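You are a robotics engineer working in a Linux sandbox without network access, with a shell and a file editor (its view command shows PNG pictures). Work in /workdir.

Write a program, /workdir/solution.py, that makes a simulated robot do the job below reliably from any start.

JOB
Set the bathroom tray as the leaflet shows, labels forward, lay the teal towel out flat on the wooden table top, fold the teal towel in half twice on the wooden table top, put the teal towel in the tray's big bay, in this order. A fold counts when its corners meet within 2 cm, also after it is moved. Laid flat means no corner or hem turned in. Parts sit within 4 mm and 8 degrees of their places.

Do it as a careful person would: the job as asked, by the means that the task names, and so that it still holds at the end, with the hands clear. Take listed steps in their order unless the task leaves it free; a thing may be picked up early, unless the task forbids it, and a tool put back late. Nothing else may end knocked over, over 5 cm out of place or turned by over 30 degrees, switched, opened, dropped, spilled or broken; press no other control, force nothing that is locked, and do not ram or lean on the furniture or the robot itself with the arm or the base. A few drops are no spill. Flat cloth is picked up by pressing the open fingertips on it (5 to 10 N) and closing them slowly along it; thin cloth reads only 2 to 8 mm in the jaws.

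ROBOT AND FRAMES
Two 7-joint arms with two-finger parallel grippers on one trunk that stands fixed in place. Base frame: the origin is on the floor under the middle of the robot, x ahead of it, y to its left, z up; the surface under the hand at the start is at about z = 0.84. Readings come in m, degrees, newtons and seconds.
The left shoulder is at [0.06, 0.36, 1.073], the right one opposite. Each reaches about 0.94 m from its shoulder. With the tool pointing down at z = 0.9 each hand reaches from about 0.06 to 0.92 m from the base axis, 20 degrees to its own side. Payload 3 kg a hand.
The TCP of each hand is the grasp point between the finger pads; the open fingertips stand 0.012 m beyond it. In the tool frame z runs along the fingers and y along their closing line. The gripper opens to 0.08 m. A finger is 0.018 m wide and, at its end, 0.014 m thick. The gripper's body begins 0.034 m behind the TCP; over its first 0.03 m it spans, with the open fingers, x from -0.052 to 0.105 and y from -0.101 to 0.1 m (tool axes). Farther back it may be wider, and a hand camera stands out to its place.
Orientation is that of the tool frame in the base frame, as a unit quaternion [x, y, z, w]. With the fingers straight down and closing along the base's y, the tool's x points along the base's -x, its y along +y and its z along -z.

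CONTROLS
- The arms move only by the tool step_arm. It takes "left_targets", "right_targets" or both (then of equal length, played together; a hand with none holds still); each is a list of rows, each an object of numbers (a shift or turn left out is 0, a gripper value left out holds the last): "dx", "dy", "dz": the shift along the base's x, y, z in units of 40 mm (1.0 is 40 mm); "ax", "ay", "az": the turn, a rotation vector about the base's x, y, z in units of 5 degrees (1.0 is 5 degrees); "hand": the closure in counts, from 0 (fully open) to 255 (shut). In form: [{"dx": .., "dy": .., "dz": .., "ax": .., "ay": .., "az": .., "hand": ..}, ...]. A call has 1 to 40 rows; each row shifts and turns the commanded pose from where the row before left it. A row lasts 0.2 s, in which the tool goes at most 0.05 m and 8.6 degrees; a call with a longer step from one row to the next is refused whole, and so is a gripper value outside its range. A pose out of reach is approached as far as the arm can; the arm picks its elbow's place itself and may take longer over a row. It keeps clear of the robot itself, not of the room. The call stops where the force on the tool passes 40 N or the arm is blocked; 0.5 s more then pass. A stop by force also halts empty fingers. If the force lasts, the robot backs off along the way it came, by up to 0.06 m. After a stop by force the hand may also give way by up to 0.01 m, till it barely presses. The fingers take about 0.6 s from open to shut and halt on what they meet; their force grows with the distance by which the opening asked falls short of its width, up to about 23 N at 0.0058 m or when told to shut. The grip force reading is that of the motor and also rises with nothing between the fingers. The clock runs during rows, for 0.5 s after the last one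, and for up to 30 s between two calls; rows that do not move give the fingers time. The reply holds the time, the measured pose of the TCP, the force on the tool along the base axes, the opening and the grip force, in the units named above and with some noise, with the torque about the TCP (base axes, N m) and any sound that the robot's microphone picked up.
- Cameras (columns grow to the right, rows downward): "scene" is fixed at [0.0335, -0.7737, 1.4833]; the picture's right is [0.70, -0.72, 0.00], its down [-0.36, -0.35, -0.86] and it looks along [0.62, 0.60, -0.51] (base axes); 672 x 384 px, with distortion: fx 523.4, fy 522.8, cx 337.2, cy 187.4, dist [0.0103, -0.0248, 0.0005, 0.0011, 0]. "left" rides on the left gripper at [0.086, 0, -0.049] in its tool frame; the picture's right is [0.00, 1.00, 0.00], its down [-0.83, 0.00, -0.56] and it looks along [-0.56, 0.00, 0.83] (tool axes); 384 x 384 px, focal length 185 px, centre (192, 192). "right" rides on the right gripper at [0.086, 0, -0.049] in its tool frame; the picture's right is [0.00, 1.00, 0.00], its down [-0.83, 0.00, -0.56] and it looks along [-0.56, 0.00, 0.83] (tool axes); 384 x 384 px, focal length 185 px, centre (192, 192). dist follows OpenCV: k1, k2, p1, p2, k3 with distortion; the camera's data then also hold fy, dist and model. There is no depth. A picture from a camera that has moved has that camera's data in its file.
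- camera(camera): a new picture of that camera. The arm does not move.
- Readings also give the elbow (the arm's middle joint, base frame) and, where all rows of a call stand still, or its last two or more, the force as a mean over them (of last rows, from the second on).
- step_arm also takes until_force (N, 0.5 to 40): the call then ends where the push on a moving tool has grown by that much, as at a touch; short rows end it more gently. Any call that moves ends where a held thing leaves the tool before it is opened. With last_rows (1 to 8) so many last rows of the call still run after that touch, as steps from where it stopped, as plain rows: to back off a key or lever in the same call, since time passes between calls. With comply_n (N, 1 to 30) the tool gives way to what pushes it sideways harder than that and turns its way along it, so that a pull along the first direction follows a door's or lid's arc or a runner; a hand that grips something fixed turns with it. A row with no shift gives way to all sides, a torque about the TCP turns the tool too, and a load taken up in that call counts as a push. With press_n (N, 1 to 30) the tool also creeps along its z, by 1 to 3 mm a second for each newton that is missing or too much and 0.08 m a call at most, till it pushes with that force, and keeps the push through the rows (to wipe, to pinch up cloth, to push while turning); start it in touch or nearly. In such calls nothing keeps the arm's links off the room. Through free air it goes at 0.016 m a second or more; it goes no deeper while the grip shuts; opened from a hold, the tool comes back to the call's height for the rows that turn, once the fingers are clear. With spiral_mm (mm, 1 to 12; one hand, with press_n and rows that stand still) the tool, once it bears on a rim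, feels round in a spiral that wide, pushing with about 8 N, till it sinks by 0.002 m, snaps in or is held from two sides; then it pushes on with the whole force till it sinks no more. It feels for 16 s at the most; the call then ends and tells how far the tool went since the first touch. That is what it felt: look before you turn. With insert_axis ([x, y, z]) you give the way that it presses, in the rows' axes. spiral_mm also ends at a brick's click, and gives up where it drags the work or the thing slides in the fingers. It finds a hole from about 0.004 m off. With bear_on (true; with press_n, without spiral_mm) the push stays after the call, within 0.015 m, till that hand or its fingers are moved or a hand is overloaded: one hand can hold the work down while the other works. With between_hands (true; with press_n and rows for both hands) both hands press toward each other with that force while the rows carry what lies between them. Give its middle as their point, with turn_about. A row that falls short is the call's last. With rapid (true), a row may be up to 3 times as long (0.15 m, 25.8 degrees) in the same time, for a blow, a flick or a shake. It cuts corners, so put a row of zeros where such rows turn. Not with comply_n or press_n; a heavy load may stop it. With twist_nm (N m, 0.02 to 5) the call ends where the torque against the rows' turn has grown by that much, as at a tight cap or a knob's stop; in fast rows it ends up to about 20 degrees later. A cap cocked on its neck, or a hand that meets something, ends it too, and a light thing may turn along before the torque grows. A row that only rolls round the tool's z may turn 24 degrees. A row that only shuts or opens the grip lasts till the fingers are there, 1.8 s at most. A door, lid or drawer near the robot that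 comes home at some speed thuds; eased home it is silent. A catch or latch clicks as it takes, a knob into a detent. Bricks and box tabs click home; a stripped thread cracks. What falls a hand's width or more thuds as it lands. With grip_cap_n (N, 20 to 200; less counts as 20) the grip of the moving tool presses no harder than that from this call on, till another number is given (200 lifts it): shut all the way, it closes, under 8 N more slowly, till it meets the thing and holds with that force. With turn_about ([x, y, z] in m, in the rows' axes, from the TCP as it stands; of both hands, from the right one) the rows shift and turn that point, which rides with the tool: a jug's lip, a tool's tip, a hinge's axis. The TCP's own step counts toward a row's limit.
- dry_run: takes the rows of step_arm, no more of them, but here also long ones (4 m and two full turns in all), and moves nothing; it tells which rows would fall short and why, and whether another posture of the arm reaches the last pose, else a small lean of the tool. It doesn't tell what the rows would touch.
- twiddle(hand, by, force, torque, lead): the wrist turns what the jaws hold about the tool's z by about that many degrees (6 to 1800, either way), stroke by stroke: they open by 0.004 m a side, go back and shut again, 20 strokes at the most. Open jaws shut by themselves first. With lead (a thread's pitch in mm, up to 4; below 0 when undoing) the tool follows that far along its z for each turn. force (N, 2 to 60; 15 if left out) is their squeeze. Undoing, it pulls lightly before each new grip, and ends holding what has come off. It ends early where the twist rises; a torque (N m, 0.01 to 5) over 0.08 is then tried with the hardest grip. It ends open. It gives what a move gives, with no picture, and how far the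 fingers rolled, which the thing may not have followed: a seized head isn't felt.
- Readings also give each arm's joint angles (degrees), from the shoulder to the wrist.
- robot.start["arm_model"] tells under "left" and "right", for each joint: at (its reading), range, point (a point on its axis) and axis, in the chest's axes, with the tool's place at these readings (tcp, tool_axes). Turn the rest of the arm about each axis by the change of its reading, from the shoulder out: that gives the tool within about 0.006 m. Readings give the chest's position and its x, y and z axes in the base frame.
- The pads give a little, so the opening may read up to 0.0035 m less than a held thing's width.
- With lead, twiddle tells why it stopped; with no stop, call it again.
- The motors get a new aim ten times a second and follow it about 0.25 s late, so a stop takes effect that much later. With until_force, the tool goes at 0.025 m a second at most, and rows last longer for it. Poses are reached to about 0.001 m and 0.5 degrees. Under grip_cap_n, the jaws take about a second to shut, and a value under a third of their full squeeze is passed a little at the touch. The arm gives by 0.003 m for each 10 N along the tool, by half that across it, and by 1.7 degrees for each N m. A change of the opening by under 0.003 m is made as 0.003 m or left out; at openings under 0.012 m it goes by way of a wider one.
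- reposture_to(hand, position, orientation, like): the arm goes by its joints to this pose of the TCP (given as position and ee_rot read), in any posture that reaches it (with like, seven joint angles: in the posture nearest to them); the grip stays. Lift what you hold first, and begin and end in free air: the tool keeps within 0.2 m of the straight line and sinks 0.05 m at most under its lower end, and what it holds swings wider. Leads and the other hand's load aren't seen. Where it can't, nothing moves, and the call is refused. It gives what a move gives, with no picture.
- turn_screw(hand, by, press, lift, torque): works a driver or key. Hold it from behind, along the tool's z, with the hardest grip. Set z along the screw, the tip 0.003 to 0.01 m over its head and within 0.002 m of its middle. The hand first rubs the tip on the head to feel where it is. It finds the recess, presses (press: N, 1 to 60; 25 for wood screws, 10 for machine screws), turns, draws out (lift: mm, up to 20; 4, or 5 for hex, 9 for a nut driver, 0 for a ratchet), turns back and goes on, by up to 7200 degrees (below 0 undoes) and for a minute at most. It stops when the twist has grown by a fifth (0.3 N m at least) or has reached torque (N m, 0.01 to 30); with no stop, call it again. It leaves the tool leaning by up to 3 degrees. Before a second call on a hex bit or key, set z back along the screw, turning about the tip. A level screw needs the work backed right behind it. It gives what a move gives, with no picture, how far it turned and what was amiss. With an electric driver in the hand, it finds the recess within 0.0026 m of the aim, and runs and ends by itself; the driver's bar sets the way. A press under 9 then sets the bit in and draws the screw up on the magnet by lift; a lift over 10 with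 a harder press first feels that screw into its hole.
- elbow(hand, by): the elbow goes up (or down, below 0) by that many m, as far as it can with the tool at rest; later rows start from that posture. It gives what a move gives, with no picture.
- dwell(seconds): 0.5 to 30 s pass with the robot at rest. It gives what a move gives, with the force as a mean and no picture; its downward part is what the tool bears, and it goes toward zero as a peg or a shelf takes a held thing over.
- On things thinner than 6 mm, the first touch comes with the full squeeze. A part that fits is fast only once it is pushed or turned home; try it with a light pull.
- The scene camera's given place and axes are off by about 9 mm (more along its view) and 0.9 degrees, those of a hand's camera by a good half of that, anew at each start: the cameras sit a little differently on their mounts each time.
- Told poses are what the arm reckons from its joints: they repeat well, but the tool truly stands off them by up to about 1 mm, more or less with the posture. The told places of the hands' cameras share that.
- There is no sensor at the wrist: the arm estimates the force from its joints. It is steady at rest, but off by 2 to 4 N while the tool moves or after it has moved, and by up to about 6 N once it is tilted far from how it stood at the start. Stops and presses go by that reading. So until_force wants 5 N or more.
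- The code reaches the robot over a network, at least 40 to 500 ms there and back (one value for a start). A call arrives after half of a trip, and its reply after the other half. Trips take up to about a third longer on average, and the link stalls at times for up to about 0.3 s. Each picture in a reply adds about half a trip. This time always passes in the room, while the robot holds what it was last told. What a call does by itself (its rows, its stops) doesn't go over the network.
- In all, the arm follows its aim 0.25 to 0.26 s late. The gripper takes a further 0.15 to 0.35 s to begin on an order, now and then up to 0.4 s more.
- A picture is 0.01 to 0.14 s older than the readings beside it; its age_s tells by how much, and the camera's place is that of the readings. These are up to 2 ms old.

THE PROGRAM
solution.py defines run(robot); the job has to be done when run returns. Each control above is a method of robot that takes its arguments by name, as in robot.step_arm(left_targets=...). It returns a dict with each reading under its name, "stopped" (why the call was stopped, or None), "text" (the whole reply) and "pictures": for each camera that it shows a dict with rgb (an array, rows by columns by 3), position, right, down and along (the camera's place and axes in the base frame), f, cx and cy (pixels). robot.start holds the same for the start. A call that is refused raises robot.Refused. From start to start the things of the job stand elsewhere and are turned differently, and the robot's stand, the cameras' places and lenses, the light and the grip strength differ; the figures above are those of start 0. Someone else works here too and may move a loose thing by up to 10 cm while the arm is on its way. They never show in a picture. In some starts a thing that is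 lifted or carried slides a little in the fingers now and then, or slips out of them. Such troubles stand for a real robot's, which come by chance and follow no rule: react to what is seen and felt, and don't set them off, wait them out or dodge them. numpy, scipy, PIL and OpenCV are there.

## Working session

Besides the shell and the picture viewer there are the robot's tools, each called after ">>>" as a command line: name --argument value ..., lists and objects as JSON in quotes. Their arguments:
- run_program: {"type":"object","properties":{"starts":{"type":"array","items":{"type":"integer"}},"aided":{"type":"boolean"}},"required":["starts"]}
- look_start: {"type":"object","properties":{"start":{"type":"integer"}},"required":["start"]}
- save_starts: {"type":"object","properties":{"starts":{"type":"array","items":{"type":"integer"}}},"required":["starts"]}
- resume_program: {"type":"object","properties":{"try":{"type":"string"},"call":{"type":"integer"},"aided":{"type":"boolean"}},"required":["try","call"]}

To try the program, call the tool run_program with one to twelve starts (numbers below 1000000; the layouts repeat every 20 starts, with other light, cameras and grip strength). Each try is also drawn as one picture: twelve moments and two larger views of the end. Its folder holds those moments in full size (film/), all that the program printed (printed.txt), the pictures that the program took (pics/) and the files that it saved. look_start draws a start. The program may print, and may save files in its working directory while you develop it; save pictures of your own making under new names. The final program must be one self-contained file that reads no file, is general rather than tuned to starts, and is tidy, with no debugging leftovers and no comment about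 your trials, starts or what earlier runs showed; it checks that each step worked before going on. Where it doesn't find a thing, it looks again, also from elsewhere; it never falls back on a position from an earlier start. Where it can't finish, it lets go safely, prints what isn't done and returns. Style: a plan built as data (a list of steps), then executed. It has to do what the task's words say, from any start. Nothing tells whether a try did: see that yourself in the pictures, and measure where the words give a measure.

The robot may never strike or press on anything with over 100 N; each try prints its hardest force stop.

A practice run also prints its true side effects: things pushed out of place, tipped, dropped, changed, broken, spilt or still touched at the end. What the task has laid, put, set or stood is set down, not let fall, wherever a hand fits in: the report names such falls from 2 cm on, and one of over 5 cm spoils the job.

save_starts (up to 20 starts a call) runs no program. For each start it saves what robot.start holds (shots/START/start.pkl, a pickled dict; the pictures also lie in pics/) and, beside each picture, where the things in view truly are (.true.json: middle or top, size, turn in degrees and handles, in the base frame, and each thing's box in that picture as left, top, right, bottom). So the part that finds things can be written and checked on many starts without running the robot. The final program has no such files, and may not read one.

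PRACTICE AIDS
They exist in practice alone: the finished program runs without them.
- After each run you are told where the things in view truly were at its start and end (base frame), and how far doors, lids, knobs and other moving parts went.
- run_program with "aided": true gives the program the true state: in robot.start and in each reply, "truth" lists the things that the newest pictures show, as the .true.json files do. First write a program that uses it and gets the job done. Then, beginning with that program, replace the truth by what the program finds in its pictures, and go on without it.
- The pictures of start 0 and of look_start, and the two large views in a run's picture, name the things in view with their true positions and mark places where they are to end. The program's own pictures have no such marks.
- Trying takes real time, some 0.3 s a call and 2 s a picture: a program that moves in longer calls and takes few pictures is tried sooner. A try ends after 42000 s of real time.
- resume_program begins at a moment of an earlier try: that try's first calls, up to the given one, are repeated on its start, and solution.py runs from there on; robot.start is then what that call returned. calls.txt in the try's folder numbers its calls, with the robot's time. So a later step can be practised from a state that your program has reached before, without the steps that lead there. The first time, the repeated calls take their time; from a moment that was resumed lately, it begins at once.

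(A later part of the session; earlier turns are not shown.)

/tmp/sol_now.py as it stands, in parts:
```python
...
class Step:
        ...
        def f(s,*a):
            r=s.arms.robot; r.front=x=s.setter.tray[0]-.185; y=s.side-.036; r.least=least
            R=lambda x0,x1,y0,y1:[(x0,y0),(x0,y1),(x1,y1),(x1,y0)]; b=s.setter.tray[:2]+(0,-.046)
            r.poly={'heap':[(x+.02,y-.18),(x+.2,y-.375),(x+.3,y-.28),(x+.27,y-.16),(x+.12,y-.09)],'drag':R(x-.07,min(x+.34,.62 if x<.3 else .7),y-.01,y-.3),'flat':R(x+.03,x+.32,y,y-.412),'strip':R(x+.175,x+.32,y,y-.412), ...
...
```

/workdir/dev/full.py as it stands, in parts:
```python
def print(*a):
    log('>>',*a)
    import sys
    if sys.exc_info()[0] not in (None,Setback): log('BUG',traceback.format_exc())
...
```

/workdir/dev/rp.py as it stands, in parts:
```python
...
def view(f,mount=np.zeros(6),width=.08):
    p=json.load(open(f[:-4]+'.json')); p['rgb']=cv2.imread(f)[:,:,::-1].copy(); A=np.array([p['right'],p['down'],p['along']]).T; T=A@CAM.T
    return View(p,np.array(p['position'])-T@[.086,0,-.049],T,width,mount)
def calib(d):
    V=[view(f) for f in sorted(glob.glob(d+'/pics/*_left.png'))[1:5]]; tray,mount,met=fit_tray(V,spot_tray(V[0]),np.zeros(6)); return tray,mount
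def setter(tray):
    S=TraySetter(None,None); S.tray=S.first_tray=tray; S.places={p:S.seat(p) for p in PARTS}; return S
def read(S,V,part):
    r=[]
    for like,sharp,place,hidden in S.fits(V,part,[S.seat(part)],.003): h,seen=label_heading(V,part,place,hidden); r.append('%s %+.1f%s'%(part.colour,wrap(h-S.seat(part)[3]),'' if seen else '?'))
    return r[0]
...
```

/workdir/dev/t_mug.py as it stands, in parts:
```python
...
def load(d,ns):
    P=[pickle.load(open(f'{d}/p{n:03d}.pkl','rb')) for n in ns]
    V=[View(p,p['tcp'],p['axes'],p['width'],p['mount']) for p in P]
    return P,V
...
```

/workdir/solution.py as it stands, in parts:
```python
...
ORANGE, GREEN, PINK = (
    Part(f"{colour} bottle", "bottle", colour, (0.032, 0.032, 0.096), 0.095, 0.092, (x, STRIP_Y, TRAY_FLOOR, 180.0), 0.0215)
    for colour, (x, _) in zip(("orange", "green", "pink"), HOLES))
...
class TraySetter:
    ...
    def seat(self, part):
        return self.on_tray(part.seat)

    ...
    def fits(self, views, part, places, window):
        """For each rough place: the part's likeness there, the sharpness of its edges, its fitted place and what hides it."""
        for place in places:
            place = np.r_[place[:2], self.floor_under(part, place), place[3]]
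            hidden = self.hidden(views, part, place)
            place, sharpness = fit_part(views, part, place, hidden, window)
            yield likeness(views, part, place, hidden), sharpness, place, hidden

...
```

```bash
cd /workdir && cmp solution.py dev/final_072.py && echo same
cat > dev/m081.py <<'E'
import numpy as np
# corners; bay top; orange, green, pink (x,y,turn); mug; dish; soap; cover
R={
2024:([[.617,.019,.854],[.605,.025,.849],[.61,.023,.867],[.615,.022,.859]],(.505,-.036),[(.615,.109,-91),(.574,.109,-91),(.531,.108,-90),(.478,.109),(.4,.109,91),(.401,.108,-90),(.478,.11)]),
2025:([[.605,.073,.854],[.604,.071,.849],[.601,.073,.866],[.616,.073,.859]],(.505,.015),[(.614,.16,-89),(.572,.161,-90),(.529,.159,-92),(.477,.158),(.401,.16,90),(.401,.158,-90),(.476,.159)]),
2026:([[.604,.072,.854],[.595,.076,.849],[.601,.074,.865],[.598,.08,.858]],(.505,.014),[None,(.573,.157,-91),(.532,.158,-91),(.476,.157),(.401,.159,90),(.401,.157,90),(.476,.157)]),
2027:([[.668,-.03,.854],[.665,-.027,.849],[.666,-.036,.866],[.665,-.022,.861]],(.555,-.086),[(.665,.057,-90),(.623,.058,-90),(.581,.059,-90),(.527,.059),(.452,.058,90),(.451,.059,-90),(.527,.059)]),
2028:([[.569,.07,.854],[.566,.072,.849],[.56,.071,.867],[.579,.07,.858]],(.455,.014),[(.566,.157,-92),(.524,.157,-91),(.482,.157,-94),(.426,.157),(.352,.157,90),(.35,.157,-90),(.426,.157)]),
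2029:([[.654,.075,.854],[.648,.075,.849],[.648,.075,.866],[.661,.073,.859]],(.555,.014),[(.664,.16,-89),(.623,.159,-91),(.58,.159,-92),(.527,.158),(.451,.159,90),(.45,.159,90),(.527,.158)]),
2030:([[.61,.169,.854],[.605,.171,.849],[.605,.175,.866],[.619,.171,.859]],(.505,.114),[(.615,.257,-90),(.574,.259,-91),(.53,.257,-89),(.478,.258),(.401,.258,90),(.401,.258,-91),(.477,.258)]),
2031:([[.619,.023,.852],[.605,.027,.849],[.617,.02,.867],[.619,.024,.858]],(.505,-.036),[(.617,.109,-89),(.574,.109,-91),(.532,.109,-91),(.479,.108),(.402,.109,90),(.403,.107,-90),(.479,.108)]),
2032:([[.603,.03,.852],[.59,.031,.849],[.599,.027,.867],[.605,.032,.858]],(.505,-.036),[(.615,.107,-90),(.572,.107,-89),(.53,.107,-92),(.476,.107),(.401,.109,90),(.401,.108,-90),(.476,.107)]),
2033:([[.609,.071,.854],[.606,.066,.849],[.606,.072,.866],[.612,.072,.86]],(.505,.014),[(.615,.158,-92),(.574,.157,-91),(.532,.158,-90),(.476,.159),(.402,.159,-90),(.403,.158,-90),(.477,.16)]),
2034:([[.552,.137,.855],[.551,.137,.849],[.549,.125,.866],[.552,.133,.86]],(.455,.064),[(.565,.209,-92),(.522,.209,-91),(.48,.207,-92),(.427,.208),(.351,.208,90),(.351,.208,90),(.427,.209)]),
2035:([[.618,.079,.854],[.616,.069,.849],[.613,.078,.865],[.621,.075,.859]],(.505,.015),[(.616,.158,-91),(.574,.159,-91),(.532,.16,-91),(.478,.158),(.401,.159,90),(.403,.16,-90),(.477,.159)]),
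}
X=[.110,.068,.026,-.028,-.1038,-.1038,-.028]
for s,(C,b,P) in R.items():
    C=np.array(C)*1e3; D=C[:,None]-C
    e=[1e3*np.hypot(p[0]-b[0]-x,p[1]-b[1]-.046-.0985) for p,x in zip(P,X) if p]
    a=[abs((p[2]+90+h/2)%h-h/2) for p,h in zip(P,[360]*3+[0,180,180,0]) if p and len(p)>2]
    print(s,'corners in plane %.1f  3D %.1f | worst part %.1f mm %d deg'%(np.linalg.norm(D[...,:2],axis=-1).max(),np.linalg.norm(D,axis=-1).max(),max(e),max(a)))
E
python3 dev/m081.py; ls runs/081_start2026/film runs/081_start2026/pics | head -40; cat dev/rp.py | head -40
```

```text
same
2024 corners in plane 13.4  3D 18.8 | worst part 1.8 mm 1 deg
2025 corners in plane 15.0  3D 17.4 | worst part 2.1 mm 2 deg
2026 corners in plane 10.0  3D 17.2 | worst part 1.8 mm 1 deg
2027 corners in plane 14.0  3D 19.3 | worst part 1.5 mm 0 deg
2028 corners in plane 19.0  3D 21.0 | worst part 1.9 mm 4 deg
2029 corners in plane 13.2  3D 17.0 | worst part 1.8 mm 2 deg
2030 corners in plane 14.6  3D 17.5 | worst part 1.8 mm 1 deg
2031 corners in plane 14.6  3D 22.7 | worst part 2.3 mm 1 deg
2032 corners in plane 15.0  3D 20.5 | worst part 1.8 mm 2 deg
2033 corners in plane 8.5  3D 18.0 | worst part 1.9 mm 2 deg
2034 corners in plane 12.4  3D 20.9 | worst part 1.8 mm 2 deg
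2035 corners in plane 10.2  3D 18.6 | worst part 1.9 mm 1 deg
runs/081_start2026/film:
00_0s.png
01_33s.png
02_59s.png
03_82s.png
04_107s.png
05_133s.png
06_160s.png
07_205s.png
08_257s.png
09_322s.png
10_404s.png
11_475s.png

runs/081_start2026/pics:
000_left.json
000_left.png
000_right.json
000_right.png
000_scene.json
000_scene.png
003_left.json
003_left.png
005_left.json
005_left.png
008_left.json
008_left.png
010_left.json
010_left.png
013_left.json
013_left.png
025_left.json
025_left.png
028_left.json
028_left.png
031_left.json
031_left.png
043_left.json
043_left.png
048_right.json
"""Replays the vision on a clean run's own pictures."""
import sys,json,glob,cv2
for f in 'core see find room tray'.split(): exec(open(f'/workdir/dev/{f}.py').read())
CAM=np.array([[0,1,0],[-.829,0,-.559],[-.559,0,.829]]).T
def view(f,mount=np.zeros(6),width=.08):
    p=json.load(open(f[:-4]+'.json')); p['rgb']=cv2.imread(f)[:,:,::-1].copy(); A=np.array([p['right'],p['down'],p['along']]).T; T=A@CAM.T
    return View(p,np.array(p['position'])-T@[.086,0,-.049],T,width,mount)
def calib(d):
    V=[view(f) for f in sorted(glob.glob(d+'/pics/*_left.png'))[1:5]]; tray,mount,met=fit_tray(V,spot_tray(V[0]),np.zeros(6)); return tray,mount
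def setter(tray):
    S=TraySetter(None,None); S.tray=S.first_tray=tray; S.places={p:S.seat(p) for p in PARTS}; return S
def read(S,V,part):
    r=[]
    for like,sharp,place,hidden in S.fits(V,part,[S.seat(part)],.003): h,seen=label_heading(V,part,place,hidden); r.append('%s %+.1f%s'%(part.colour,wrap(h-S.seat(part)[3]),'' if seen else '?'))
    return r[0]
def band(v,S,part):
    a=np.radians(np.linspace(90,270,181))+math.radians(S.tray[3]); z=np.linspace(.075,.015,60); P=S.seat(part)[:3]+np.stack([.016*np.cos(a)+0*z[:,None],.016*np.sin(a)+0*z[:,None],z[:,None]+0*a],-1)
    q=np.float32(v.pixels(P)); im=cv2.remap(np.uint8(v.rgb[:,:,::-1]),q[...,0],q[...,1],cv2.INTER_CUBIC); im[:,((v.origin-P[30])[:,:2]*np.c_[np.cos(a),np.sin(a)]).sum(1)<0]=0
    im=np.uint8(np.clip(im*1.4,0,255)); im[:6,[90-int(LABEL_HALF_ARC),90,90+int(LABEL_HALF_ARC)]]=(0,0,255); return cv2.resize(im,None,fx=1.6,fy=1.6)
```

View /workdir/runs/081_start2026/film.png

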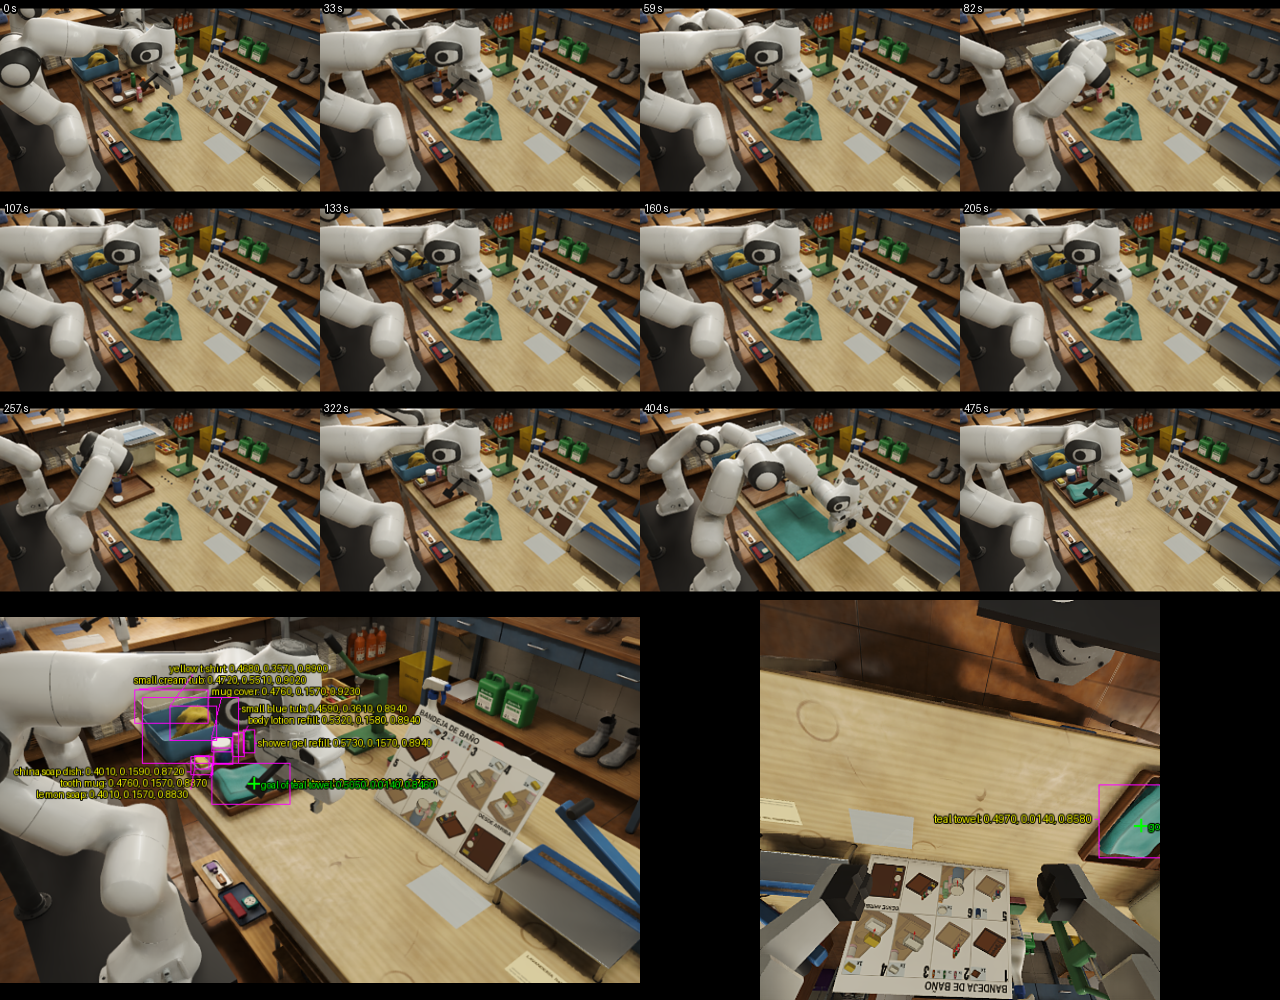

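```bash
cd /workdir && cat dev/t_rp3.py; ls runs/081_start2026/pics/*.png | xargs -n1 basename | tr '\n' ' '; echo
python3 - <<'E'
import glob,cv2,json,numpy as np
rows=[]
for d in sorted(glob.glob('/workdir/runs/081_*')):
    F=[f for f in sorted(glob.glob(d+'/pics/*_right.png'))[1:] if json.load(open(f[:-4]+'.json'))['position'][2]>1.15]
    print(d[-4:],[f.split('/')[-1][:3] for f in F[-5:]])
    ims=[cv2.resize(cv2.imread(f),(240,240),interpolation=cv2.INTER_AREA) for f in F[-4:]]
    im=np.hstack(ims); cv2.putText(im,d[-4:],(4,18),0,.6,(0,255,255),2); rows.append(im)
cv2.imwrite('/workdir/v/stages081.png',np.hstack([np.vstack(rows[:6]),np.vstack(rows[6:])]))
E
```

```text
exec(open('/workdir/dev/rp.py').read())
for d in sys.argv[1:]:
    d='/workdir/runs/'+d; tray,mount=calib(d); S=setter(tray); F=sorted(glob.glob(d+'/pics/*_left.png')); N=[int(f.split('/')[-1][:3]) for f in F]
    print(d,np.round(tray,3))
    def hz(f): return json.load(open(f[:-4]+'.json'))['position'][2]
    groups=[]
    for n,f in zip(N,F):
        if groups and n-groups[-1][-1][0]<=4: groups[-1].append((n,f))
        else: groups.append([(n,f)])
    for g in groups[1:]:
        V=[view(f,mount) for n,f in g]
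        o=[]
        for p in (ORANGE,GREEN,PINK):
            try:
                like,sharp,place,hidden=next(S.fits(V,p,[S.seat(p)],.003))
                if like>.4 and like+sharp>1.35: o.append(read(S,V,p))
            except Exception as e: pass
        if o: print('  ',[n for n,f in g],o)
000_left.png 000_right.png 000_scene.png 003_left.png 005_left.png 008_left.png 010_left.png 013_left.png 025_left.png 028_left.png 031_left.png 043_left.png 048_right.png 051_right.png 053_right.png 070_left.png 072_left.png 075_left.png 090_left.png 092_left.png 095_left.png 107_left.png 109_left.png 114_right.png 128_left.png 130_left.png 133_left.png 144_left.png 146_left.png 150_right.png 165_right.png 168_right.png 178_right.png 180_right.png 190_right.png 192_right.png 200_right.png 202_right.png 212_right.png 216_left.png 218_left.png 221_left.png 223_left.png 225_left.png 227_left.png 231_right.png 236_left.png 237_right.png 247_right.png 249_right.png 261_right.png 263_left.png 264_right.png 272_right.png 274_right.png 282_right.png 284_right.png 295_right.png 
2024 ['220', '249', '260', '271', '284']
2025 ['222', '251', '262', '273', '286']
2026 ['231', '261', '272', '282', '295']
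2027 ['219', '248', '259', '270', '283']
2028 ['293', '324', '335', '346', '359']
2029 ['232', '261', '272', '283', '296']
2030 ['227', '256', '267', '278', '291']
2031 ['214', '244', '255', '266', '279']
2032 ['219', '248', '259', '270', '283']
2033 ['279', '308', '318', '329', '342']
2034 ['212', '242', '252', '263', '276']
2035 ['215', '244', '255', '266', '279']
```

View /workdir/v/stages081.png

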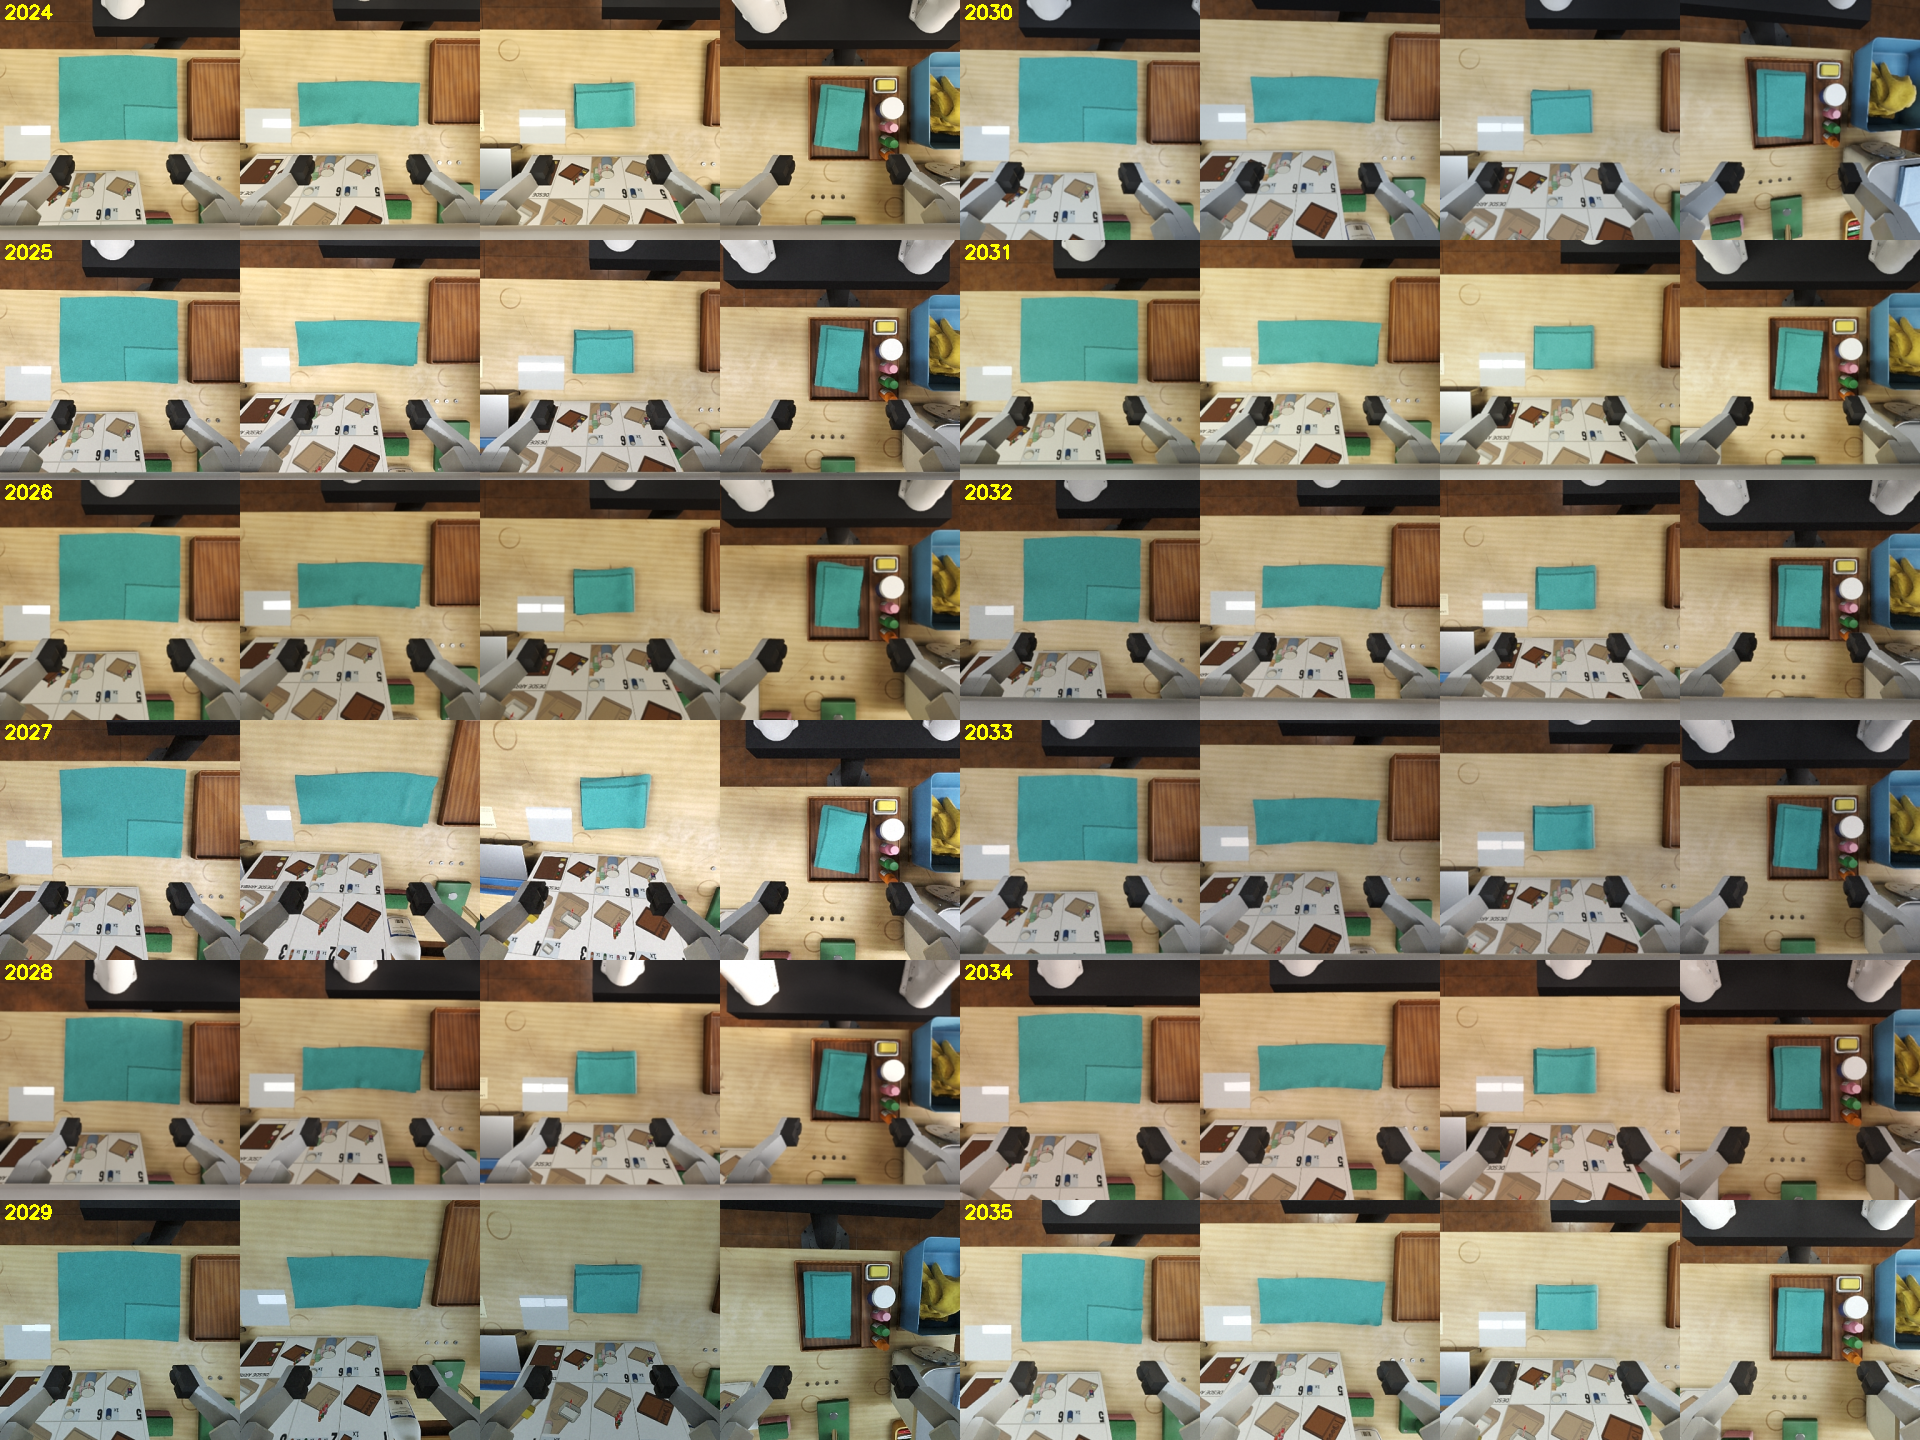

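```bash
cd /workdir && timeout 500 python3 dev/t_rp3.py 081_start2026; python3 - <<'E'
exec(open('/workdir/dev/rp.py').read())
d='/workdir/runs/081_start2026'; tray,mount=calib(d); S=setter(tray)
for names in (('070','072','075'),('216','218','221','223','225','227')):
    V=[view(f'{d}/pics/{n}_left.png',mount) for n in names]
    like,sharp,place,hidden=next(S.fits(V,ORANGE,[S.seat(ORANGE)],.003))
    print(names,'orange off its seat, mm:',np.round(1e3*(place[:3]-S.seat(ORANGE)[:3]),1),read(S,V,ORANGE))
E
cmp solution.py dev/final_072.py && echo same; grep -c "#" solution.py; grep -n "#" solution.py | cut -c1-170
```

```text
/workdir/runs/081_start2026 [0.505 0.06  0.84  0.195]
   [70, 72, 75] ['orange +0.3']
   [90, 92, 95] ['orange -0.2']
   [107, 109] ['orange -0.7', 'green +0.3']
   [128, 130, 133] ['orange -1.2', 'green -1.2', 'pink +24.3']
   [144, 146] ['green -0.7', 'pink +0.3']
   [216, 218, 221, 223, 225, 227] ['orange -1.3', 'green -0.1', 'pink -0.5']
('070', '072', '075') orange off its seat, mm: [-1.  -1.5  0. ] orange +0.3
('216', '218', '221', '223', '225', '227') orange off its seat, mm: [-1.5 -1.8  0. ] orange -1.3
same
39
251:# How surely a pixel has a colour, by its redness, blueness and brightness against the table's wood.
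286:        # Where strong light has burnt out the green but not the blue, a thing is yellower than it shows.
381:    size: tuple  # length, width and height
382:    face: float  # the height at which its top edge shows
383:    grip: float  # the height of the TCP over its foot when it is held
384:    seat: tuple  # its place in the tray's frame, as the leaflet shows it
385:    sink: float  # how deep it goes into its seat
844:# Place and size in the tray's frame: its walls and its strip.
847:# What the hands keep out of beside the tray: the scale's pan, its body, the tub and the laundry in it.
855:# From where each camera looks at the tray: the TCP's place in the tray's frame, its height and its yaw.
858:# The yaws and heights from which the left camera faces the two edges of a label that is turned forward.
863:# The places of a three-cornered lattice round a seat, the nearest first.
943:    # What is where
1046:    # Moving about
1130:    # Planning
1276:    # Doing
1567:# The towel when it lies flat, folded once, folded twice and in the bay.
1573:# How far from the middle of the far hem the first fold ends, along that hem and short of it. It leaves the upper layer
1574:# a little gathered, because that layer gains on the lower one in the second fold.
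1576:# How much farther a hand lays its corner for each degree that it has come to lean.
1578:# The ways of the hands: how far along, and how high over the table.
1581:# The same, by shares of the whole way.
1584:# The ways with the folded towel: how far toward its fold, and how high.
1587:# It is drawn this far past the bay's middle, and swings this far in behind the hand.
1594:    depth: float  # of the inner finger from the hem
1595:    gap: float  # of the outer finger from the hem
1596:    step: float  # how much higher the inner finger stands
1597:    skim: int  # for how many eighths of its stroke the outer finger stays down on the table
1599:    thinnest: float  # the least opening at which they hold all the layers
1633:    twist: float = 0.0  # of the left hand against the line between the tips
1634:    short: bool = False  # whether that line is a short hem
1728:    # Seeing
1800:    # Handling
1839:            # A hard spot under the closing fingers, or a pleat that slips between them, ends the call early.
1886:    # Laying flat
2019:    # Folding
2041:        # The upper layer hides the lower one's corner; unless the towel has moved, that is where it was before the first fold.
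2049:        # The open fingers pass on over the end, so that it cannot stay rolled back.
2088:# A picture in which the geometry breaks down counts as a setback too.
```

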